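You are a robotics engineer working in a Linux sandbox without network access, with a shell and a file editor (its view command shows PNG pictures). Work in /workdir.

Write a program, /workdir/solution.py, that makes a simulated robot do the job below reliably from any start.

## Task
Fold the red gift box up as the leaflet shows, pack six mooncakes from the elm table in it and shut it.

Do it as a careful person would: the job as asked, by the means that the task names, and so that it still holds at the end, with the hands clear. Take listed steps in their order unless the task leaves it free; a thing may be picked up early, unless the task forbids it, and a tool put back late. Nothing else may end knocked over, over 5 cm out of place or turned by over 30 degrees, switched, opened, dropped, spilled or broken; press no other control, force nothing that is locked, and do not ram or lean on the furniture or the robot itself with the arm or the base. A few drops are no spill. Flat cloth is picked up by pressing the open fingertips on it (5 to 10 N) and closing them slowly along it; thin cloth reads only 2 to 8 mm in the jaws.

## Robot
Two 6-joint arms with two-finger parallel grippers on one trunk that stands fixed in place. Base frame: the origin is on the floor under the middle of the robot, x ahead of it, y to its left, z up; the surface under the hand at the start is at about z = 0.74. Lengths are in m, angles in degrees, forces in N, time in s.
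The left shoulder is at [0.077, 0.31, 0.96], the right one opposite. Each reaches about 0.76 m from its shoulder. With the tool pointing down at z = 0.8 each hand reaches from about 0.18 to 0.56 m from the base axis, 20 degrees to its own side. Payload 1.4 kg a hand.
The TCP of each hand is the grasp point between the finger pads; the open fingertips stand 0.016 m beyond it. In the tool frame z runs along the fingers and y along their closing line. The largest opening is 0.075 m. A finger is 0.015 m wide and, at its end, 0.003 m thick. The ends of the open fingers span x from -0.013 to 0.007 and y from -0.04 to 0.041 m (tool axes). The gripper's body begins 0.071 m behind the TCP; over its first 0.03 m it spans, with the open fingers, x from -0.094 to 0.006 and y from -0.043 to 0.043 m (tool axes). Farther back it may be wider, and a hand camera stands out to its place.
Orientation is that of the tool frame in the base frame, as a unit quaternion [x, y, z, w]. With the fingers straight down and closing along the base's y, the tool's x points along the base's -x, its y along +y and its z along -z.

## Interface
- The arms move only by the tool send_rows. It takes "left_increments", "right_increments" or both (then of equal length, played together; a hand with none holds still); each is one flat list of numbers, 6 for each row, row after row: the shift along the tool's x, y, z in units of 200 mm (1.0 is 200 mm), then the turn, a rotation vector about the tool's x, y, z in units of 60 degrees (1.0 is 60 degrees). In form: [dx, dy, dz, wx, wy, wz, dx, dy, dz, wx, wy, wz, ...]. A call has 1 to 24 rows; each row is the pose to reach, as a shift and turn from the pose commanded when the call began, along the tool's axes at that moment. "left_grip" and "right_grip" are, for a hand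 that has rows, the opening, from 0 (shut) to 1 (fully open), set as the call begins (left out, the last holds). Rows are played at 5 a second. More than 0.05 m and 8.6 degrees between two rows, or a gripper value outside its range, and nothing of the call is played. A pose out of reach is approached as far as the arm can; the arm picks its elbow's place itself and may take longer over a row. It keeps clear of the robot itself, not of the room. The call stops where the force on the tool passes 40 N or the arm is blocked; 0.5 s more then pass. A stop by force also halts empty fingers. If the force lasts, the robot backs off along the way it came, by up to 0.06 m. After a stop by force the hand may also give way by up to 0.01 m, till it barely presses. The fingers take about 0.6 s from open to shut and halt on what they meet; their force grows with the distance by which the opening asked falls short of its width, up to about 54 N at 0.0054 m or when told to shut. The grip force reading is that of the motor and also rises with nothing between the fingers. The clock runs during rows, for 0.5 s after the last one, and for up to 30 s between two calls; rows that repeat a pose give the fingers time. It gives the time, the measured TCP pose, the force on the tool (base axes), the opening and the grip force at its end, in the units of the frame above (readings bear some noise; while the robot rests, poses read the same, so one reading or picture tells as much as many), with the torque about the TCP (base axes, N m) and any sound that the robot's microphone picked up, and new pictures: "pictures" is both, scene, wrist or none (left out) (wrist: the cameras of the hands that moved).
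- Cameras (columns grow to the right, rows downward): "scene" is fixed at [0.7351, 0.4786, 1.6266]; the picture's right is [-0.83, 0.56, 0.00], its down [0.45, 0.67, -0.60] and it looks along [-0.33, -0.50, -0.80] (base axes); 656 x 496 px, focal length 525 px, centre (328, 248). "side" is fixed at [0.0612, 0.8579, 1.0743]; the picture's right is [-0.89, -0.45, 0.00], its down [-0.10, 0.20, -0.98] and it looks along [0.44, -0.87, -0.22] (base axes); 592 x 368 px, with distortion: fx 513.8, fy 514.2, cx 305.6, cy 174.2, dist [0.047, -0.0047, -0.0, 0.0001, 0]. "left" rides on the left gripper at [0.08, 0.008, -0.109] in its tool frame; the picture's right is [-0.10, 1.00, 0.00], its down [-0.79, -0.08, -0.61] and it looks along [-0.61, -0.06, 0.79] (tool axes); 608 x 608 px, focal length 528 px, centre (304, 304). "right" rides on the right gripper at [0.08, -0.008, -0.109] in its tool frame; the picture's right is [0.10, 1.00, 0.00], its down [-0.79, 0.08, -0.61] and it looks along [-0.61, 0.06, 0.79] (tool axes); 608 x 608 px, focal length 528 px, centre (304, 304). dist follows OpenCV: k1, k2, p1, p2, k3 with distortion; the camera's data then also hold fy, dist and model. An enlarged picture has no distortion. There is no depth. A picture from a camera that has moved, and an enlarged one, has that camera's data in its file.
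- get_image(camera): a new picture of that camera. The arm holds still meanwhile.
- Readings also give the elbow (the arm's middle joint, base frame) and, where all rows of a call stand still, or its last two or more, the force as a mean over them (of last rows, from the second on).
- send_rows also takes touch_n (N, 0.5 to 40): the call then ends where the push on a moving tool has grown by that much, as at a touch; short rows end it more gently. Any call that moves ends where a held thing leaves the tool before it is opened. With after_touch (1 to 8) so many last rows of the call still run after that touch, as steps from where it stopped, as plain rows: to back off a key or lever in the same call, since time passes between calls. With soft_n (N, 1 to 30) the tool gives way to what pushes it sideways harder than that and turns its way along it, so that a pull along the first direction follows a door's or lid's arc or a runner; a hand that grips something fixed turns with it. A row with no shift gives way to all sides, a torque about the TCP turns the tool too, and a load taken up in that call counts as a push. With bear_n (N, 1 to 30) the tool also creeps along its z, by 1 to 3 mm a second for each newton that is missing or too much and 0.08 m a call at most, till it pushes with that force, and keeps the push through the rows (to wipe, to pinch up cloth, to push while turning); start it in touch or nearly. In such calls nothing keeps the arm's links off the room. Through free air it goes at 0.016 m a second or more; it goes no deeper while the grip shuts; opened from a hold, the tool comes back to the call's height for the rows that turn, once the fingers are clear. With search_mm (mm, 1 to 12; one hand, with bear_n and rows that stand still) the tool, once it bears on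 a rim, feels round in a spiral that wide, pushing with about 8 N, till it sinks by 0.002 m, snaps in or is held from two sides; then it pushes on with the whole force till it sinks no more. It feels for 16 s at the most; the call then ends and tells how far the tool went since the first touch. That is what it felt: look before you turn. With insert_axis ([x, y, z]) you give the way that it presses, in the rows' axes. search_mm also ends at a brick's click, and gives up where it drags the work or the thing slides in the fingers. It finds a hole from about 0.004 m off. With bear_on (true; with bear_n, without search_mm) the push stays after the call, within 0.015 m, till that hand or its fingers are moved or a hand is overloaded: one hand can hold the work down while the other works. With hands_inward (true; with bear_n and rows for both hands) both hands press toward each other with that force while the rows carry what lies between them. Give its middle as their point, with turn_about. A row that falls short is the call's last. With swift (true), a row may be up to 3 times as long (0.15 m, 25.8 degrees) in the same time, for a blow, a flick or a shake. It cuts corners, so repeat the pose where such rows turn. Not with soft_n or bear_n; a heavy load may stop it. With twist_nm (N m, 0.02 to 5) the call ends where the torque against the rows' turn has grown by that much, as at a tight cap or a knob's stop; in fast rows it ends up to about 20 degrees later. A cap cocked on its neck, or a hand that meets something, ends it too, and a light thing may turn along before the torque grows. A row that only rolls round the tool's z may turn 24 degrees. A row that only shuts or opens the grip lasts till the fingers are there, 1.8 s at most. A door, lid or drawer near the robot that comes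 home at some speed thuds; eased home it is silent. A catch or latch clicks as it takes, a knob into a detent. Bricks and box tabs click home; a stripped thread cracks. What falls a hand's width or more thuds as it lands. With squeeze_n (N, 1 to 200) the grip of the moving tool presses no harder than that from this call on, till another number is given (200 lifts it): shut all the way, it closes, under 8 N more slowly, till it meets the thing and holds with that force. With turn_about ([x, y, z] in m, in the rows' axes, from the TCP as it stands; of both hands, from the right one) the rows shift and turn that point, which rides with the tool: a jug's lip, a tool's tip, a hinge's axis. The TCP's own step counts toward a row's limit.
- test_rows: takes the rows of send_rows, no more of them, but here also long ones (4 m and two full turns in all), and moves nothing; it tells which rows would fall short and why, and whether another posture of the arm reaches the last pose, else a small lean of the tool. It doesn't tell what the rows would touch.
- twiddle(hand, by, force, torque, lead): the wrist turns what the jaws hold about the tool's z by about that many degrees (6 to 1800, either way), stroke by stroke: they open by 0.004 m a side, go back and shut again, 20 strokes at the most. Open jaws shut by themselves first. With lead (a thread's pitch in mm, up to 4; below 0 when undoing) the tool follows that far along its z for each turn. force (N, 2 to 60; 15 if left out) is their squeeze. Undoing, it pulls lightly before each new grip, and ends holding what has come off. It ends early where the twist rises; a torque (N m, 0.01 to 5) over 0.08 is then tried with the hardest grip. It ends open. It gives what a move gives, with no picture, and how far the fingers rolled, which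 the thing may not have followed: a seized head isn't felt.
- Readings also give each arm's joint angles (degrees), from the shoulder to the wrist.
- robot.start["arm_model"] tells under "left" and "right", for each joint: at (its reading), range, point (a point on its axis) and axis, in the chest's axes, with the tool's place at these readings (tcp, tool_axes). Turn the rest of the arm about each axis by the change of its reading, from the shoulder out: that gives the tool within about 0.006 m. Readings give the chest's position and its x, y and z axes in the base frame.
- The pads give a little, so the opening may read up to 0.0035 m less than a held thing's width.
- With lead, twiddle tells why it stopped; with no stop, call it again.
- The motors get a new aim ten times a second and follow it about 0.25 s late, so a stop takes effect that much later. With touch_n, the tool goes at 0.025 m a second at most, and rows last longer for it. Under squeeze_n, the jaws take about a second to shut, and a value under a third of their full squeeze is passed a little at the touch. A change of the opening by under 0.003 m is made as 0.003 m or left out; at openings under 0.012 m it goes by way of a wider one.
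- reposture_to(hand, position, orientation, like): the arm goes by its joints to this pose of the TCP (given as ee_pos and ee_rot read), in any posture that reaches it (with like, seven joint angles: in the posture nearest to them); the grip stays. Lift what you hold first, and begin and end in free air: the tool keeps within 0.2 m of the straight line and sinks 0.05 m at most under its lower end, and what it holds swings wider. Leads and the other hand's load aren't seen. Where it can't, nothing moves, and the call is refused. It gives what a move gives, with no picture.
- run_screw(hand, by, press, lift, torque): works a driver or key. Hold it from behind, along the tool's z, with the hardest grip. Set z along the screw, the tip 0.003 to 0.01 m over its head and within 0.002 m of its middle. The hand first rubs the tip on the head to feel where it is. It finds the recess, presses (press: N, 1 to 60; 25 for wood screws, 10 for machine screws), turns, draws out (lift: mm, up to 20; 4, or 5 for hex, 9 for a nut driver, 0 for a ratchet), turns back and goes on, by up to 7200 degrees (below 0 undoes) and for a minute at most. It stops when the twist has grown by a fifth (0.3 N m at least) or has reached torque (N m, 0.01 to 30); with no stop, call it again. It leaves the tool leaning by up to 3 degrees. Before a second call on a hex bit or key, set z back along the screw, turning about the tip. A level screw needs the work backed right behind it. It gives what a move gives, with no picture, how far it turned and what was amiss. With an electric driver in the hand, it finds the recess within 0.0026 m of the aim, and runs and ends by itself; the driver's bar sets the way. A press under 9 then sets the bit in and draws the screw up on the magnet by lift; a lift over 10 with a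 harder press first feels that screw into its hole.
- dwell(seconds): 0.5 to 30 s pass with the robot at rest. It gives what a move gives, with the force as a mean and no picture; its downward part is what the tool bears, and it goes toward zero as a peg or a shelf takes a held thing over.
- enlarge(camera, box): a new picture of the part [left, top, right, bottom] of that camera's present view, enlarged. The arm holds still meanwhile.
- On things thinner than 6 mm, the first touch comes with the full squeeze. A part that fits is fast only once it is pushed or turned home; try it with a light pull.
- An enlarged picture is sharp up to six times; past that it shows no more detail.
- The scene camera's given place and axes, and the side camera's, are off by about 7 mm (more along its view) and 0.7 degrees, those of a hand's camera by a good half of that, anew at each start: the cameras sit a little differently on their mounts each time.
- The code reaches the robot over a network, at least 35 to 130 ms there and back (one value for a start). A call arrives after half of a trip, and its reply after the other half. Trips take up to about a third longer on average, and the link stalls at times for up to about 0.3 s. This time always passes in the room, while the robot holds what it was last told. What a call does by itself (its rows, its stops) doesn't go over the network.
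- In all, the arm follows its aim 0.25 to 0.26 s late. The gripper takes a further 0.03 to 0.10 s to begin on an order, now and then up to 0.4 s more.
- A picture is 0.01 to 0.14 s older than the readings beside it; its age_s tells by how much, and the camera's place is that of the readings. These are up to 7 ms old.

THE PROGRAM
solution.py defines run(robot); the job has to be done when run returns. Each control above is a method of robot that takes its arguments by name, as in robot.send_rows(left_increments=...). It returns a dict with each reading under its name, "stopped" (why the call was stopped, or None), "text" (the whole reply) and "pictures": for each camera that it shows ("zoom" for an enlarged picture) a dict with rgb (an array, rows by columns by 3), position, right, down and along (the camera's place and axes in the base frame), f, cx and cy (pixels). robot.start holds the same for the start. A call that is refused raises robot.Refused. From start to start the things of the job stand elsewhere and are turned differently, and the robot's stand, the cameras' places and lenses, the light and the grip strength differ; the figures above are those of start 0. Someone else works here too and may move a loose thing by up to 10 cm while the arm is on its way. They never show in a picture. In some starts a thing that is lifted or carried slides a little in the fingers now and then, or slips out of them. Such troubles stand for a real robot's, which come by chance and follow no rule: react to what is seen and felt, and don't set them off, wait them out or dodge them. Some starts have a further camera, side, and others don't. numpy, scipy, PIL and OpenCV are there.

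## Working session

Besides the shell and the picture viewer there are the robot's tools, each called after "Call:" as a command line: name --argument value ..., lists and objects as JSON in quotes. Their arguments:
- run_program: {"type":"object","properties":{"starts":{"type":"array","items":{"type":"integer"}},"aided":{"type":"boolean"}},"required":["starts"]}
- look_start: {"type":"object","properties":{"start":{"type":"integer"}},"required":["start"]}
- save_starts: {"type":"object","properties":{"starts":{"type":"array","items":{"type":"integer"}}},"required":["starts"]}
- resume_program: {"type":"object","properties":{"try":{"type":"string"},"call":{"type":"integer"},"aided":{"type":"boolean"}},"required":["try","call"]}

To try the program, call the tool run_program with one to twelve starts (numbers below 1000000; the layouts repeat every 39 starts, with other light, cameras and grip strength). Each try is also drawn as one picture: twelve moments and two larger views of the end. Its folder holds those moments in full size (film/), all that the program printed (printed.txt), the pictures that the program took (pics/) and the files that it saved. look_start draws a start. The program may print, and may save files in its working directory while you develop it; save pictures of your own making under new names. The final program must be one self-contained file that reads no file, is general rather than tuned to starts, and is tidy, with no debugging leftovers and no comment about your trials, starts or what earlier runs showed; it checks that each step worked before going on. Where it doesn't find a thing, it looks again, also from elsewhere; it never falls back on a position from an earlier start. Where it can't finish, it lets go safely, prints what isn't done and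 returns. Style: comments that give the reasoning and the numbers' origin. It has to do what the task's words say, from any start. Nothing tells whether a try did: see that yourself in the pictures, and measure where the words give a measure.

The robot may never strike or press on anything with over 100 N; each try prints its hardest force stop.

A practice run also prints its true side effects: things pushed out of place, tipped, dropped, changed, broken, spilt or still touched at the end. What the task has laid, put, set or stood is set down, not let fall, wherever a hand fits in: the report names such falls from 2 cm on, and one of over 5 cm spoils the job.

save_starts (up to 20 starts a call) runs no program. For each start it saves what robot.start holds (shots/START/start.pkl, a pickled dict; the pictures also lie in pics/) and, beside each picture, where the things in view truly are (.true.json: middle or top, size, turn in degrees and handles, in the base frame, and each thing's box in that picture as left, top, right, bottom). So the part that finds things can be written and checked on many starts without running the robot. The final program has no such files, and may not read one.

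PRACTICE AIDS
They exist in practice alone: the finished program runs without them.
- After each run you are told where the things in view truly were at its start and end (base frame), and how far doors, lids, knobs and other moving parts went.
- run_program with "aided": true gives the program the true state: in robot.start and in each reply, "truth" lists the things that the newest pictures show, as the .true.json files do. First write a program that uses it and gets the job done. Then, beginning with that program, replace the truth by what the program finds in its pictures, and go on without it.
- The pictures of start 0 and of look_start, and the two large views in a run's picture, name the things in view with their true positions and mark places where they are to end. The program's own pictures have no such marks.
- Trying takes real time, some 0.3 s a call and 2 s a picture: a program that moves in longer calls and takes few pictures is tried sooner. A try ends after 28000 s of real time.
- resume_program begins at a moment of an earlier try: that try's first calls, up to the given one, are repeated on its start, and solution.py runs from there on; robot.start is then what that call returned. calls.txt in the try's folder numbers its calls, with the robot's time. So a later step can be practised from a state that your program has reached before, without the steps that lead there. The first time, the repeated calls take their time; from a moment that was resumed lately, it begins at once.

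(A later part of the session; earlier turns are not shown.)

```bash
cd /workdir; cat src/2_carton.py src/3_body.py
```

```text
# ------------------------------------------------------------------------------------------------
# The carton. Box frame: the origin is on the table under the middle of the floor panel, y points
# to the lid, z up; +x is the "near" side. The outlines are the die line in mm, measured on
# pictures of the flat blank. Creases lie in the card's middle plane.

CARD = 2.7 * MM
NEAR, FAR = 1, -1
CAKE_RADIUS, CAKE_HEIGHT = 24 * MM, 26 * MM


def die_line():
    """name: (parent, point on the crease, axis that folds the panel up, outline anticlockwise)."""
    def mirrored(*half):
        return list(half) + [(-x, y) for x, y in half[::-1]]

    panels = {
        "floor": (None, (0, 0), X, mirrored((96.4, -74.1), (96.4, 74.2))),
        "front": ("floor", (0, -74.1), -X, mirrored((97.9, -115.2), (97.9, -74.1))),
        "rim": ("front", (0, -115.2), -X, mirrored((94.1, -121.9), (94.1, -115.2))),
        "inner": ("rim", (0, -121.9), -X, mirrored((90.9, -162), (94.1, -121.9))),
        "back": ("floor", (0, 74.2), X, mirrored((96.4, 74.2), (96.4, 115.2))),
        "lid": ("back", (0, 115.2), X, mirrored((92.5, 115.2), (92.5, 253.1))),
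        "flap": ("lid", (0, 253.1), X, mirrored((87, 253.1), (75.5, 285.6))),
    }
    halves = {
        "side": ("floor", (96.4, 0), -Y, [(96.4, -70.7), (137.5, -70.7), (137.5, 70.7), (96.4, 70.7)]),
        "front ear": ("side", (118, -70.7), -X,
                      [(100, -70.7), (100, -124.8), (125.7, -124.8), (135.6, -104.8), (135.6, -70.7)]),
        "back ear": ("side", (118, 70.7), X,
                     [(100, 70.7), (135.6, 70.7), (135.6, 98.9), (125.6, 118.8), (100, 118.8)]),
        "wing": ("lid", (92.2, 184), -Y, [(92.2, 121.1), (96.9, 122.1), (101.9, 124.4), (110.7, 132.9),
                                          (117.9, 143.5), (125, 157.4), (125, 233.5), (92.2, 245.9)]),
    }
    for (name, (parent, (x, y), axis, outline)), s in itertools.product(halves.items(), (NEAR, FAR)):
        panels[name, s] = ((parent, s) if parent in halves else parent, (s * x, y), axis * [1, s, 1],
                           [(s * a, b) for a, b in outline[::s]])
    return {name: (parent, np.array([x * MM, y * MM, CARD / 2]), axis, np.array(outline) * MM)
            for name, (parent, (x, y), axis, outline) in panels.items()}


def lineage(name):
    """The creases between a panel and the floor, its own first."""
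    return [] if name == "floor" else [name] + lineage(PANELS[name][0])


def borders(outline):
    """The corners of an outline, each with the step to the next and that edge's outward normal."""
    steps = np.roll(outline, -1, 0) - outline
    return outline, steps, unit(steps[:, ::-1] * [1, -1])


def half_planes(outline):
    """An outline as eight half planes (normal x, normal y, offset)."""
    corners, _, normals = borders(outline)
    return np.resize(np.column_stack([normals, (normals * corners).sum(1)]), (8, 3))


PANELS = die_line()
NAMES = list(PANELS)
CREASES = NAMES[1:]
HINGES = {name: hinge(*PANELS[name][1:3]) for name in CREASES}
HALF_PLANES = np.array([half_planes(panel[3]) for panel in PANELS.values()])
CARRIES = np.array([[crease in lineage(name) for name in NAMES] for crease in CREASES])


def fold(angles):
    """Each panel's motion from its place in the flat blank, for the creases' angles in their order."""
    motions = np.zeros(angles.shape[:-1] + (len(NAMES), 4, 4)) + np.eye(4)
    for k, name in enumerate(CREASES):
        parent = motions[..., NAMES.index(PANELS[name][0]), :, :]
        motions[..., k + 1, :, :] = parent @ spin(HINGES[name], angles[..., k])
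    return motions


def motion_of(name, folds):
    return functools.reduce(np.matmul, [spin(HINGES[c], folds.get(c, 0.0)) for c in lineage(name)[::-1]])


def on_panel(name, along, out, up=0.0):
    """A point of the flat blank by its place along a crease, out from it and over the card's middle."""
    _, point, axis, _ = PANELS[name]
    return point + along * axis + out * cross(Z, axis) + up * Z


def beside(local, smear=None):
    """How far points, each drawn out both ways by a smear, lie outside the outlines, in each panel's frame."""
    planes = HALF_PLANES.astype(local.dtype)
    beyond = planes[..., :2] @ local[..., :2].swapaxes(-1, -2) - planes[..., 2:]
    if smear is not None:
        beyond -= abs(planes[..., :2] @ smear[..., :2].swapaxes(-1, -2))
    return beyond.max(-2)


def panel_rims(spacing=5 * MM):
    """Points round each panel: place, outward normal, panel number, and whether the card is cut there."""
    rows = [(*(corner + share * step), *normal, number)
            for number, panel in enumerate(PANELS.values()) for corner, step, normal in zip(*borders(panel[3]))
            for count in [int(length(step) / spacing)] for share in (np.arange(count) + 0.5) / max(count, 1)]
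    rows = np.array(rows)
    at, out = (np.column_stack([rows[:, k:k + 2], 0 * rows[:, 0]]) for k in (0, 2))
    # The two tabs stand 2.9 mm proud of the inner wall's free edge.
    at[(at[:, 1] < -161 * MM) & (abs(abs(at[:, 0]) - 53 * MM) < 17 * MM), 1] -= 2.9 * MM
    cut = beside(np.tile(at + 1.5 * MM * out, (len(NAMES), 1, 1))).min(0) > 0
    return at + CARD / 2 * Z, out, rows[:, 4].astype(int), cut


RIM_AT, RIM_OUT, RIM_PANEL, RIM_CUT = panel_rims()


# ------------------------------------------------------------------------------------------------
# The robot's shape as balls (x, y, z, radius), for choosing poses that touch nothing and for
# masking the arms in pictures. The sizes are the task's, filled in from pictures of the gripper.

TIP = shift(16 * MM * Z)                          # the fingertips' middle in the tool frame
JAWS = 75 * MM
STIFFNESS = np.array([80, 80, 80, 10, 10, 10.0])  # N m per radian that a joint lags its command


def finger_balls():
    """One finger in the tip frame, its inner face at y = 0: a wedge that widens away from the camera."""
    balls = []
    for back in (2, 7, 13, 20, 28, 37, 47, 58, 70):
        radius = np.interp(back, [0, 26, 70], [1.5, 3.8, 11])
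        heel = np.interp(back, [0, 46, 61, 70], [-6, -40, -55, -88]) + radius
        count = 2 + int((6 - radius - heel) / (radius + 5))
        balls += [(x, radius, -back, radius) for x in np.linspace(6 - radius, heel, count)]
    return np.array(balls) * MM


FINGER = finger_balls()
HAND = np.vstack([FINGER, FINGER * [1, -1, 1, 1],
                  MM * grid((-80, -56, -32, -8), (-30, -10, 10, 30), [-96], [15]),  # the palm
                  MM * grid([-44], [0], (-125, -150, -180), [32]),                  # its motor
                  MM * np.array([(10, 0, -160, 12), (36, 0, -152, 12), (62, 0, -144, 12),
                                 (90, 0, -136, 22)])])                              # the camera
JAW_OF = np.repeat([1, -1, 0], [len(FINGER), len(FINGER), len(HAND) - 2 * len(FINGER)])
FINGER_END = (JAW_OF != 0) & (HAND[:, 2] > -22 * MM)
ARM_RADII = np.array([0.032] * 3 + [0.04] * 9)
# Enough of a hand's and an arm's balls for a first choice among many poses.
COARSE = np.r_[0, 12, 20, 26, 31, 35, 36, 48, 56, 62, 67, 71, 72, 75, 84, 87:len(HAND) + len(ARM_RADII)]
BULK = np.array([0, 36, 72, 75, 84, 87, 90, 94])  # fewer still: fingertips, palm, motor and camera
RADII = np.r_[HAND[:, 3], ARM_RADII]
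# The robot's own check, which halts arms that near each other, takes the wrists for stouter than they are.
GIRTH = RADII.copy()
GIRTH[len(HAND) + np.array([-5, 2, 3, 4, 5])] = 0.06, 0.06, 0.065, 0.045, 0.045


def hand_centres(T, width):
    return spread(T, HAND[:, :3] + np.multiply.outer(width, np.outer(JAW_OF / 2, Y)))


def body_centres(chain, q, width):
    """The hand, the wrist's motor, the forearm and the upper arm."""
    T, p, a = chain.forward(q)
    p, a, wrist = np.moveaxis(p, -2, 0), a[..., 4, :], apply(T, chain.wrist_in_tool)
    arm = ([wrist + 0.035 * a, wrist + 0.068 * a, (wrist + 0.05 * a + p[3]) / 2]
           + [p[3] + (p[2] - p[3]) * u for u in (0, 0.2, 0.4, 0.6, 0.8, 1)]
           + [p[2] + (p[1] - p[2]) * u for u in (0.25, 0.5, 0.75)])
    return np.concatenate([hand_centres(T @ TIP, width), np.stack(arm, -2)], -2)


def between(a, b):
    """The gap between two arms, each given by the centres of its balls in any number of poses."""
    a, b = (centres[..., COARSE, :].reshape(-1, 3) for centres in (a, b))
    return (cdist(a, b) - np.resize(GIRTH[COARSE], len(a))[:, None] - np.resize(GIRTH[COARSE], len(b))).min()


def from_trunk(centres):
    """The distance from the beam and the arms' feet, as wide as the robot's own check takes them."""
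    x, y, z = np.moveaxis(centres, -1, 0)
    beam = np.hypot(np.maximum(x - 0.162, 0), np.maximum(abs(z - 0.8165) - 0.0415, 0))
    feet = np.sqrt((x - 0.06) ** 2 + (abs(y) - 0.3) ** 2 + np.maximum(z - 0.96, 0) ** 2) - 0.07
    return np.minimum(beam, feet)


def from_panels(motions, centres):
    """The distance of each centre from each panel."""
    local = spread(inverse(motions), centres[..., None, :, :]).astype(np.float32)
    return np.hypot(np.maximum(beside(local), 0), np.maximum(abs(local[..., 2] - CARD / 2) - CARD / 2, 0))


def from_cakes(centres, cakes):
    """The distance of each centre from the nearest cake; cakes are given by the middles of their tops."""
    offsets = centres[..., None, :] - cakes
    return np.hypot(np.maximum(length(offsets[..., :2]) - CAKE_RADIUS, 0), np.maximum(offsets[..., 2], 0)).min(-1, initial=1)
```

```bash
cd /workdir; cat src/5_cell.py
```

```text
# ------------------------------------------------------------------------------------------------
# Moving the arms. Their joints are springs, so a push is asked for by commanding the joints beyond
# where they are to be. A pace is the most that a row may shift, turn, and change a joint.

QUICK, STEADY, SLOW, CREEP = (0.043, 7.6, 20), (0.02, 6.5, 12), (0.011, 5, 4), (0.006, 3, 3)
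MOST_ROWS = 24
FULL_SQUEEZE = 200
# The room that a ball should have: the farther from the fingertips, the more an error of angle tells.
NEED = np.r_[np.interp(length(HAND[:, :3]), [0.01, 0.1], [0.002, 0.012]), np.full(len(ARM_RADII), 0.015)]
IS_FINGER, IS_END = (np.pad(flags, (0, len(ARM_RADII))) for flags in (JAW_OF != 0, FINGER_END))
ARMS_APART = 0.04
ALL = slice(None)


def other(side):
    return SIDES[side == "left"]


class Key:
    """A pose of the fingertips in the box frame.

    With it go the opening, a push (at a point of the tip frame), the carton's shape meanwhile (its
    changed creases and the floor's motion), and the panels that the fingers may touch.
    """

    def __init__(self, T, width=0.0, force=NONE, at=NONE, folds=(), touch=(), floor=np.eye(4)):
        self.T, self.width, self.force, self.at = T, width, np.asarray(force, float), at
        self.folds, self.touch, self.floor = dict(folds), touch, floor

    def but(self, by=NONE, back=0.0, **changes):
        """This key shifted, drawn back along the fingers, or otherwise changed."""
        return Key(**{**vars(self), "T": shift(by) @ self.T @ shift(-back * Z), **changes})

    def slack(self, by=NONE, back=0.0, **changes):
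        return self.but(by, back, force=NONE, **changes)


class Batch:
    """Keys side by side as arrays."""

    def __init__(self, keys, folds):
        self.T, self.width, self.force, self.at, self.floor = (
            np.array([getattr(key, name) for key in keys]) for name in ("T", "width", "force", "at", "floor"))
        self.angles = np.array([list({**folds, **key.folds}.values()) for key in keys])
        self.touch = np.array([[name in key.touch for name in NAMES] for key in keys])

    def from_carton(self, centres, which, balls=ALL):
        """For these keys, the least margin of balls (in the box frame) from the panels and the table."""
        margins = []
        for part in np.array_split(np.arange(len(which)), len(which) // 100 + 1):
            index, at = which[part], centres[part]
            touch = self.touch[index, :, None]
            gaps = from_panels(self.floor[index, None] @ fold(self.angles[index]), at)
            gaps[touch & IS_FINGER[balls] | touch.any(1, keepdims=True) & IS_END[balls]] = 1
            gaps = np.minimum(gaps.min(1), np.where(IS_END[balls], 1, at[..., 2]))
            margins.append(((gaps - RADII[balls]) / NEED[balls]).min(1))
        return np.concatenate(margins)


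class Hand:
    """An arm's latest readings, the pose that it has been told, and the joint angles meant by that."""

    def __init__(self, side, chain, start):
        self.side, self.chain = side, chain
        self.sign = np.sign(chain.point[0, 1])
        self.update(start)
        self.anchor()

    def update(self, reply):
        position, quaternion, self.width = (reply[f"{self.side}_{name}"] for name in ("ee_pos", "ee_rot", "width"))
        self.read = pose(Rotation.from_quat(quaternion).as_matrix(), position)
        q = self.chain.joints(self.read)
        self.q = q if np.isfinite(q).all() else np.array(reply[f"{self.side}_joint angles"])[Chain.USED]

    def anchor(self):
        """Rows are relative, so taking the reading in free air for the command cancels sag and friction."""
        self.command = self.aim = self.q

    def rows(self, path):
        steps = inverse(self.chain.forward(self.command)[0]) @ self.chain.forward(path)[0]
        return np.hstack([steps[:, :3, 3] / 0.2, rotvec(steps) / np.radians(60)]).ravel().tolist()

    def rows_needed(self, a, b, pace):
        T = self.chain.forward(np.linspace(a, b, 9))[0]
        steps = inverse(T[:-1]) @ T[1:]
        sizes = 8 * length(steps[:, :3, 3]).max(), 8 * np.degrees(length(rotvec(steps))).max(), abs(b - a).max()
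        return max(1, int(np.ceil(max(np.divide(sizes, pace)))))

    def slack(self, q, command):
        """The margin to the lag at which the arm counts as blocked: 0.14 m or 24 degrees at the tool."""
        lag = inverse(self.chain.forward(q)[0]) @ self.chain.forward(command)[0]
        return np.minimum((0.138 - length(lag[:, :3, 3])) / 0.015, (24 - np.degrees(length(rotvec(lag)))) / 3)

    def spare(self, q):
        """The margin to the joints' stops; a stretched elbow and a straight wrist are avoided too."""
        spare = np.minimum(q - self.chain.range[:, 0], self.chain.range[:, 1] - q)
        return np.nan_to_num(((spare - [3, 3, 12, 3, 8, 3]) / [12, 12, 25, 12, 12, 12]).min(-1), nan=-9)


class Cell:
    """The robot, and all that it knows of the things before it."""

    def __init__(self, robot):
        self.robot, start = robot, robot.start
        chest = pose(np.transpose(start["chest axes"]), start["chest position"])
        self.hands = {side: Hand(side, Chain(start["arm_model"][side], chest), start) for side in SIDES}
        self.belief, self.room = Belief(), Room()
        views = {name: View(start["pictures"][name], self.hands, name) for name in ("scene", *SIDES)}
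        self.mounts = {side: views[side].mount for side in SIDES}
        self.scene = views["scene"]
        self.belief.discover([self.belief.admit(view) for view in views.values()])
        self.clicks, self.goes, self.tried = 0, collections.Counter(), collections.Counter()

    def call(self, name, **arguments):
        try:
            reply = getattr(self.robot, name)(**arguments)
        except self.robot.Refused as refusal:
            raise Trouble(f"the robot refused a call: {refusal}") from refusal
        for side, hand in self.hands.items():
            if f"{side}_ee_pos" in reply:
                hand.update(reply)
        self.clicks += str(reply.get("heard")).count("click")
        return reply

    def wait(self, seconds):
        self.call("dwell", seconds=seconds)

    # -- Between the box frame and the joints

    def tip(self, side):
        """Where the fingertips truly are, in the box frame."""
        hand, belief = self.hands[side], self.belief
        T = hand.chain.forward(hand.q + belief.joint_errors(hand, hand.q))[0]
        return inverse(belief.box) @ nudge(belief[side, "base"]) @ T @ TIP

    def centres(self, side, q, width):
        """The true centres of an arm's balls at joint readings."""
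        hand = self.hands[side]
        centres = body_centres(hand.chain, q + self.belief.joint_errors(hand, q), width)
        return apply(nudge(self.belief[side, "base"]), centres)

    def joints(self, side, batch, box, which=ALL):
        """The joint readings at keys, and the commands that also give their pushes."""
        hand = self.hands[side]
        W = inverse(nudge(self.belief[side, "base"])) @ box @ batch.T[which]
        q = hand.chain.joints(W @ inverse(TIP))
        _, points, axes = hand.chain.forward(q)
        levers = cross(axes, apply(W, batch.at[which])[:, None] - points)
        q = q - self.belief.joint_errors(hand, q)
        return q, q + np.degrees((levers * rotate(box, batch.force[which])[:, None]).sum(-1) / STIFFNESS)

    def commands(self, side, keys):
        return self.joints(side, Batch(keys, self.belief.folds), self.belief.box)[1]

    def clearance(self, side, batch, which, box, q, command, cakes):
        """The least margin from all things at each of these keys, and the balls that the robot checks."""
        centres = self.centres(side, q, batch.width[which])
        aimed = body_centres(self.hands[side].chain, command, batch.width[which])
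        margins = [batch.from_carton(apply(inverse(box), centres), which),
                   ((from_trunk(aimed[:, :-4]) - RADII[:-4] - 0.006) / 0.02).min(1),
                   (length(aimed[:, len(HAND) - 1, None] - aimed[:, -3:]).min(1) - 0.08) / 0.03,  # camera to upper arm
                   ((from_cakes(centres, cakes) - RADII) / (NEED + 0.002)).min(1),
                   self.room.margin(centres)]
        return np.min(margins, 0), aimed

    # -- Rows

    def path(self, ends, pace):
        """Joint angles row by row, for one hand or both, through the same number of ends each."""
        paths = {side: [self.hands[side].command] for side in ends}
        for stage in zip(*ends.values()):
            count = max(self.hands[side].rows_needed(paths[side][-1], q, pace) for side, q in zip(ends, stage))
            for side, q in zip(ends, stage):
                paths[side] += list(np.linspace(paths[side][-1], q, count + 1)[1:])
        return {side: np.array(path[1:]) for side, path in paths.items()}

    def send(self, paths, options):
        """One call of rows. Gives the number of rows that are done."""
        rows = {f"{side}_increments": self.hands[side].rows(path) for side, path in paths.items()}
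        reply = self.call("send_rows", **rows, **options)
        short = " ".join(text for name, text in reply.items() if "out of reach" in name)
        by = re.search(r"take that pose.*short by ([\d.]+) m and ([\d.]+) deg", short)
        if by and float(by[1]) < 0.005 and float(by[2]) < 5:
            short = ""
        row = re.search(r"row (\d+)", reply["stopped"] or short)
        done = int(row[1]) - 1 if row else min(map(len, paths.values()))
        for side, path in paths.items() if done else ():
            self.hands[side].command = self.hands[side].aim = path[done - 1]
        if reply["stopped"]:
            # Any stop takes the push out of both hands.
            for hand in self.hands.values():
                hand.command = hand.q
        if short or reply["stopped"] and "left the tool" not in reply["stopped"]:
            raise Trouble(short or reply["stopped"])
        return done

    def play(self, paths, grips, holding=False, **options):
        """Play joint paths. Jaws that only slide off the card stop a call too; then it is taken up again."""
        options.update({f"{side}_grip": min(width / JAWS, 1.0) for side, width in grips.items()})
        for _ in range(12):
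            count = min(map(len, paths.values()))
            done = self.send({side: path[:MOST_ROWS] for side, path in paths.items()}, options)
            if done == count:
                return
            paths = {side: path[done:] for side, path in paths.items()}
            if done < MOST_ROWS:
                if holding:
                    raise Trouble("what was held has left the jaws")
                pushing = {side: [hand.aim] * (count - done) for side, hand in self.hands.items()
                           if abs(hand.aim - hand.command).max() > 1}
                paths = self.path({**pushing, **paths}, QUICK)
        raise Trouble("a move was stopped again and again")

    def both(self, keys, pace=SLOW, hold=0, grips=(), **options):
        """Lead hands through keys, as many for each, and stay for some rows at the last."""
        self.belief.suspect(name for side in keys for key in keys[side] for name in key.folds)
        ends = {side: self.commands(side, keys[side]) for side in keys}
        if not all(np.isfinite(q).all() for q in ends.values()):
            raise Trouble("a pose is out of reach")
        paths = {side: np.vstack([path] + [path[-1]] * hold) for side, path in self.path(ends, pace).items()}
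        self.play(paths, dict(grips), **options)

    def do(self, side, *keys, pace=STEADY, grip=None, **options):
        self.both({side: keys}, pace, grips={} if grip is None else {side: grip}, **options)

    def land(self, side, key):
        """Set the fingertips down before they push, or they would swing aside in the air."""
        self.do(side, key.slack(0.005 * Z), key.slack(-0.007 * Z), key, pace=SLOW)

    def pinch(self, side, key, thickness=CARD, squeeze=FULL_SQUEEZE):
        self.do(side, key, pace=CREEP, grip=0, squeeze_n=squeeze, hold=3 if squeeze == FULL_SQUEEZE else 8)
        self.check_grip(side, thickness)

    def check_grip(self, side, thickness=CARD):
        """The pads give, so a held thing reads somewhat thinner than it is."""
        if not max(0.3 * thickness, thickness - 0.009) < self.hands[side].width < thickness + 0.005:
            raise Trouble(f"the {side} jaws don't hold what they should")

    def let_go(self, side, key, width=0.026):
        self.do(side, key.slack(), grip=width, squeeze_n=FULL_SQUEEZE, hold=2)
        self.do(side, key.slack(back=0.05))

    # -- Through free air

    def route(self, side, key):
        """Rows to a key: straight by the joints where that is clear, else over the top or by the lookout."""
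        hand, here, rival = self.hands[side], self.tip(side), self.hands[other(side)]
        width, box = max(hand.width, key.width), self.belief.box
        there = body_centres(rival.chain, np.array([rival.q, rival.command]), rival.width)
        best = -np.inf, None
        for cost, height, aside in sorted((h + 0.15 * a, h, a) for h in (0, 0.08, 0.13, 0.19, 0.25) for a in (0, 1)):
            if best[0] > 0.8 - cost - 0.01:
                break
            stops = [Key(T).but(Z * (height - T[2, 3])) if height > T[2, 3] else None for T in (here, key.T)]
            stops = [stop for stop in (stops[0], aside and self.lookouts(side)[0], stops[1], key) if stop]
            ends = self.commands(side, stops)
            if not np.isfinite(ends[-1]).all():
                raise Trouble("a pose is out of reach")
            ends = {side: np.vstack([ends[:-1][hand.spare(ends[:-1]) > -0.2], ends[-1]])}
            probes = self.path(ends, (0.02, 10, 20))[side]
            probes = probes[1:-2] if len(probes) > 3 else probes[-1:]
            margins, aimed = self.clearance(side, Batch([Key(key.T, width)], self.belief.folds), np.zeros(len(probes), int),
                                            box, probes, probes, self.room.all_cakes(box))
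            score = min(margins.min(), between(aimed, there) / ARMS_APART, 0.8) - cost
            if score > best[0]:
                best = score, ends
        return self.path(best[1], QUICK)[side]

    def travel(self, keys):
        """Bring hands to keys in free air: together where they keep apart, else in the given order."""
        keys = {side: key for side, key in keys.items() if abs(self.hands[side].width - key.width) > 0.004
                or not abs(self.commands(side, [key]) - self.hands[side].command).max() < 1.5}
        paths = {side: self.route(side, key) for side, key in keys.items()}
        if not paths:
            return
        count = max(map(len, paths.values())) + 1
        paths = {side: np.pad(path, ((0, count - len(path)), (0, 0)), "edge") for side, path in paths.items()}
        if len(paths) == 2:
            gaps = list(map(between, *(body_centres(self.hands[side].chain, paths[side], JAWS) for side in SIDES)))
            if min(gaps) < min(2 * ARMS_APART, gaps[0], gaps[-1]) - 0.005:
                for side, key in keys.items():
                    self.travel({side: key})
                return
        self.play(paths, {side: key.width for side, key in keys.items()}, squeeze_n=FULL_SQUEEZE)
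        for side in keys:
            self.hands[side].anchor()

    def back_off(self):
        """After any trouble: take the push away, open the jaws, and draw the fingers out the way they point."""
        for hand in self.hands.values():
            hand.aim = hand.command
        for side in sorted(SIDES, key=lambda side: -self.tip(side)[2, 3]):
            here = Key(self.tip(side))
            if here.T[2, 3] > 0.2:
                continue
            with contextlib.suppress(Trouble):
                self.do(side, here, grip=max(self.hands[side].width + 0.008, 0.024), squeeze_n=FULL_SQUEEZE, hold=2)
            for away in (here.but(back=0.06), here.but(0.06 * Z)):
                with contextlib.suppress(Trouble):
                    self.do(side, away)
                    self.hands[side].anchor()
                    break

    # -- Looking

    def picture(self, camera):
        return View(self.call("get_image", camera=camera)["pictures"][camera], self.hands, camera)

    def close_up(self):
        """The scene camera's view of the carton and a hand's breadth around it."""
        camera = self.belief.camera(self.scene)[0]
        pixels = self.scene.project(camera, apply(self.belief.motions()[RIM_PANEL], RIM_AT))
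        margin = 0.06 * self.scene.f / length(camera[:3, 3] - self.belief.box[:3, 3])
        box = np.r_[np.maximum(pixels.min(0) - margin, 0), np.minimum(pixels.max(0) + margin, self.scene.size)]
        if min(box[2:] - box[:2]) < 60:
            return self.picture("scene")
        return View(self.call("enlarge", camera="scene", box=box.tolist())["pictures"]["zoom"], self.hands, "scene")

    def gaze(self, side, position, roll=0):
        """The key with the fingertips at a place, and the box in the part of the picture that they leave free."""
        mount, box = inverse(TIP) @ self.mounts[side], self.belief.box
        own, eye = aim(rotate(mount, [0, -0.33, 1]), rotate(mount, Y)), position
        for _ in range(3):
            T = pose(aim(apply(box, 0.04 * Y) - eye, Z) @ turn(Z, roll) @ own.T, position)
            eye = apply(T, mount[:3, 3])
        return Key(inverse(box) @ T, JAWS)

    def roomiest(self, side, keys, bonus=None):
        """Keys in free air, best first; those that touch something are left out."""
        batch, box = Batch(keys, self.belief.folds), self.belief.box
        q = self.joints(side, batch, box)[0]
        spare = self.hands[side].spare(q)
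        which = np.flatnonzero(spare > 0)
        if not len(which):
            return []
        margins, centres = self.clearance(side, batch, which, box, q[which], q[which], self.room.all_cakes(box))
        margins = np.minimum(np.minimum(margins / 2, spare[which]), 1)
        return [keys[which[k]] for k in np.argsort(-margins - (bonus(centres) if bonus else 0), kind="stable")
                if margins[k] > 0.2]

    def lookouts(self, side, rival=None):
        """Places by the arm's own shoulder from which it sees the box, clear of what the other arm will sweep."""
        box, sign = self.belief.box, self.hands[side].sign
        keys = [self.gaze(side, np.array([x, sign * y, z]))
                for z, x, y in grid((0.98, 1.05), (0.26, 0.32, 0.21), (0.25, 0.33, 0.18, 0.41))]
        eye = self.scene.given[:3, 3]
        sights = unit(apply(box, grid((-0.12, 0.12), (-0.14, 0, 0.14, 0.26), [0.02])) - eye)

        def bonus(centres):
            """The arm shouldn't hide the box from the scene camera either."""
            offsets = length(cross(sights[:, None, None], centres[:, COARSE] - eye))
            gaps = [between(arm, rival) for arm in centres] if rival is not None else 1
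            return (offsets > RADII[COARSE] + 0.015).all(-1).mean(0) + 2 * np.minimum(np.divide(gaps, 2 * ARMS_APART), 1)

        return self.roomiest(side, keys, bonus) or keys

    def look(self):
        """Stand back and find the box and its creases, from other places too if need be."""
        for attempt in range(4):
            lookouts = {side: self.lookouts(side) for side in sorted(SIDES, key=lambda side: -self.tip(side)[2, 3])}
            self.travel({side: keys[attempt * 3 % len(keys)] for side, keys in lookouts.items()})
            views = [self.picture("scene") if attempt else self.close_up()] + [self.picture(side) for side in SIDES]
            trial = copy.deepcopy(self.belief)
            if trial.follow([trial.admit(view) for view in views]) > 0.5 - 0.05 * attempt:
                self.belief = trial
                for view in views:
                    self.room.notice(self.belief, view)
                return
        raise Trouble("the box can't be found")

    def glance(self, side):
        """From close by, correct the hand's place against the box, and notice if someone has moved it."""
        view = self.belief.admit(self.picture(side))
        self.belief.loosen(0.002, 0.5)
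        seen, due = self.belief.adjust(view, 0.012)
        if seen < 0.35 * due - 4:
            raise Trouble("the box isn't where it was")
        return view

    def calibrate(self):
        """Look at the flat blank from differently turned wrists, which shows each joint's true zero."""
        for _ in range(3):
            self.travel({side: self.lookouts(side)[0] for side in SIDES})
            self.belief = belief = Belief()
            views = [belief.admit(self.picture(name)) for name in ("scene", *SIDES)]
            if belief.discover(views) < 0.35:
                continue
            first = belief.admit(self.close_up())
            belief.adjust(first, 0.05)
            for side in SIDES:
                box, sign = belief.box, self.hands[side].sign
                for azimuth, tilt, roll in ((-80, 35, 0), (-5, 35, -35), (-40, 55, 40)):
                    keys = [self.gaze(side, box[:3, 3] - distance * heading(sign * (azimuth + a), tilt + t), sign * (roll + r))
                            for distance, a, t, r in grid((0.23, 0.29), (0, -20, 20), (0, -12, 12), (0, -25, 25))]
                    for key in self.roomiest(side, keys)[:1]:
                        self.travel({side: key})
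                        views.append(self.picture(side))
                self.travel({side: self.lookouts(side)[0]})
            # The pictures only fit together if nobody has moved the blank meanwhile.
            last = belief.admit(self.close_up())
            before, after = (np.divide(*np.sum(belief.support([view]), 1) + [0, 1]) for view in (first, last))
            if after < 0.7 * before:
                continue
            for side in SIDES:
                own = [view for view in views if view.hand and view.hand.side == side]
                belief.see_fingertips(own)
                for view in own:
                    belief.adjust(belief.admit(view), 0.05)
            self.room.survey(belief, views)
            for view in views[:3]:
                self.room.notice(belief, view)
            return
        raise Trouble("the flat box can't be found")


# ------------------------------------------------------------------------------------------------
# Choosing how to do a step. A task spans a grid of ways; each way is a list of keys, and its score
# is its least margin from joint stops and from things (1 is ample, 0 touches) less a cost.

Way = collections.namedtuple("Way", "score side how swept")


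class Task:
    sides, grid = SIDES, []
    helper = None               # what the other hand does meanwhile
    together = [(ALL, ALL)]     # which keys of the two fall in the same time
    place = (0.41, 0.01, 172)   # where both wrists reach round the box best, for this step and the next ones

    def __init__(self, cell):
        self.cell, self.name = cell, type(self).__name__

    @property
    def folds(self):
        return self.cell.belief.folds

    def keys(self, *how):
        raise NotImplementedError

    def cost(self, *how):
        return 0.0

    def obstacles(self, box):
        return self.cell.room.all_cakes(box)

    def drafts(self):
        """What holds wherever the box stands: the ways' keys, their costs, and how the hand fits the carton."""
        hows = list(itertools.product(*self.grid))
        batch = Batch([key for how in hows for key in self.keys(*how)], self.folds)
        balls, index = COARSE[COARSE < len(HAND)], np.arange(len(batch.T))
        centres = hand_centres(batch.T, batch.width)
        fit = batch.from_carton(centres[:, balls], index, balls)
        return (hows, batch, index.reshape(len(hows), -1), fit.reshape(len(hows), -1).min(1),
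                np.array([self.cost(*how) for how in hows]), centres[:, BULK])

    def ways(self, box, side, count, rival=None):
        """The best few ways for a hand, if need be beside the other arm; one that has failed counts for less."""
        cell, hand, (hows, batch, index, fit, costs, bulk) = self.cell, self.cell.hands[side], self.drafts
        q, command = cell.joints(side, batch, box)
        # A fingertip can't land beside the table.
        landing = np.where(batch.T[:, 2, 3] < 0.008, apply(box, batch.T[:, :3, 3])[:, 0] - cell.room.edge, 1)
        reach = np.min([hand.spare(q), hand.spare(command), (landing - batch.width / 4) / 0.015], 0)
        hard = (reach > -1) & (length(batch.force) > 9)
        reach[hard] = np.minimum(reach[hard], hand.slack(q[hard], command[hard]))
        margins = rough = np.minimum(reach[index].min(1), fit)
        if rival is not None:
            gaps = cdist(apply(box, bulk).reshape(-1, 3), rival[:, 0, COARSE].mean(0)) - GIRTH[COARSE]
            gaps = (gaps.min(1).reshape(len(hows), -1, len(BULK)) - GIRTH[BULK]).min((1, 2))
            rough = np.minimum(margins, gaps / (2.5 * ARMS_APART))
        costs = costs + [0.25 * cell.tried[self.name, side, how] for how in hows]
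        best = [k for k in np.argsort(costs - np.minimum(rough, 1) - 0.02 * np.minimum(rough, 3))[:count]
                if margins[k] > -1]
        if not best:
            return []
        which = index[best].ravel()
        clear, aimed = cell.clearance(side, batch, which, box, q[which], command[which], self.obstacles(box))
        margins = np.minimum(margins[best], clear.reshape(len(best), -1).min(1))
        scores = np.minimum(margins, 1) + 0.02 * np.minimum(margins, 3) - costs[best]
        swept = np.concatenate([aimed, body_centres(hand.chain, q[which], batch.width[which])], 1)
        swept = swept.reshape(len(best), -1, 2, len(RADII), 3)
        return [Way(scores[k], side, hows[best[k]], swept[k]) for k in np.argsort(-scores)]

    def plan(self, box, count=40):
        """The best score with the box at a pose, the way that has it, and the helper's way."""
        best = -9, None, None
        for side in self.sides:
            ways = [way for way in self.ways(box, side, count) if way.score > best[0]]
            if ways and not self.helper:
                best = ways[0].score, ways[0], None
            elif ways:
                aids = self.helper.ways(box, other(side), count, ways[0].swept[self.together[0][0]])
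                for way, aid in itertools.product(ways[:8], aids):
                    if min(way.score, aid.score) > best[0]:
                        gap = min(between(way.swept[own], aid.swept[its]) for own, its in self.together)
                        score = min(way.score, aid.score, gap / ARMS_APART)
                        best = max(best, (score, way, aid), key=lambda plan: plan[0])
        return best

    def approach(self, way, aid):
        """Bring the hands to their first keys, let the helper take hold, and give the keys as now seen."""
        cell, idle = self.cell, other(way.side)
        cell.travel({idle: self.helper.keys(*aid.how)[0] if aid else cell.lookouts(idle, way.swept)[0],
                     way.side: self.keys(*way.how)[0]})
        if aid:
            cell.glance(aid.side)
            self.helper.take_hold(aid)
        cell.glance(way.side)
        return self.keys(*way.how)

    def blame(self, way, aid):
        for task, its in ((self, way), (self.helper, aid)):
            if its:
                self.cell.tried[task.name, its.side, its.how] += 1
```

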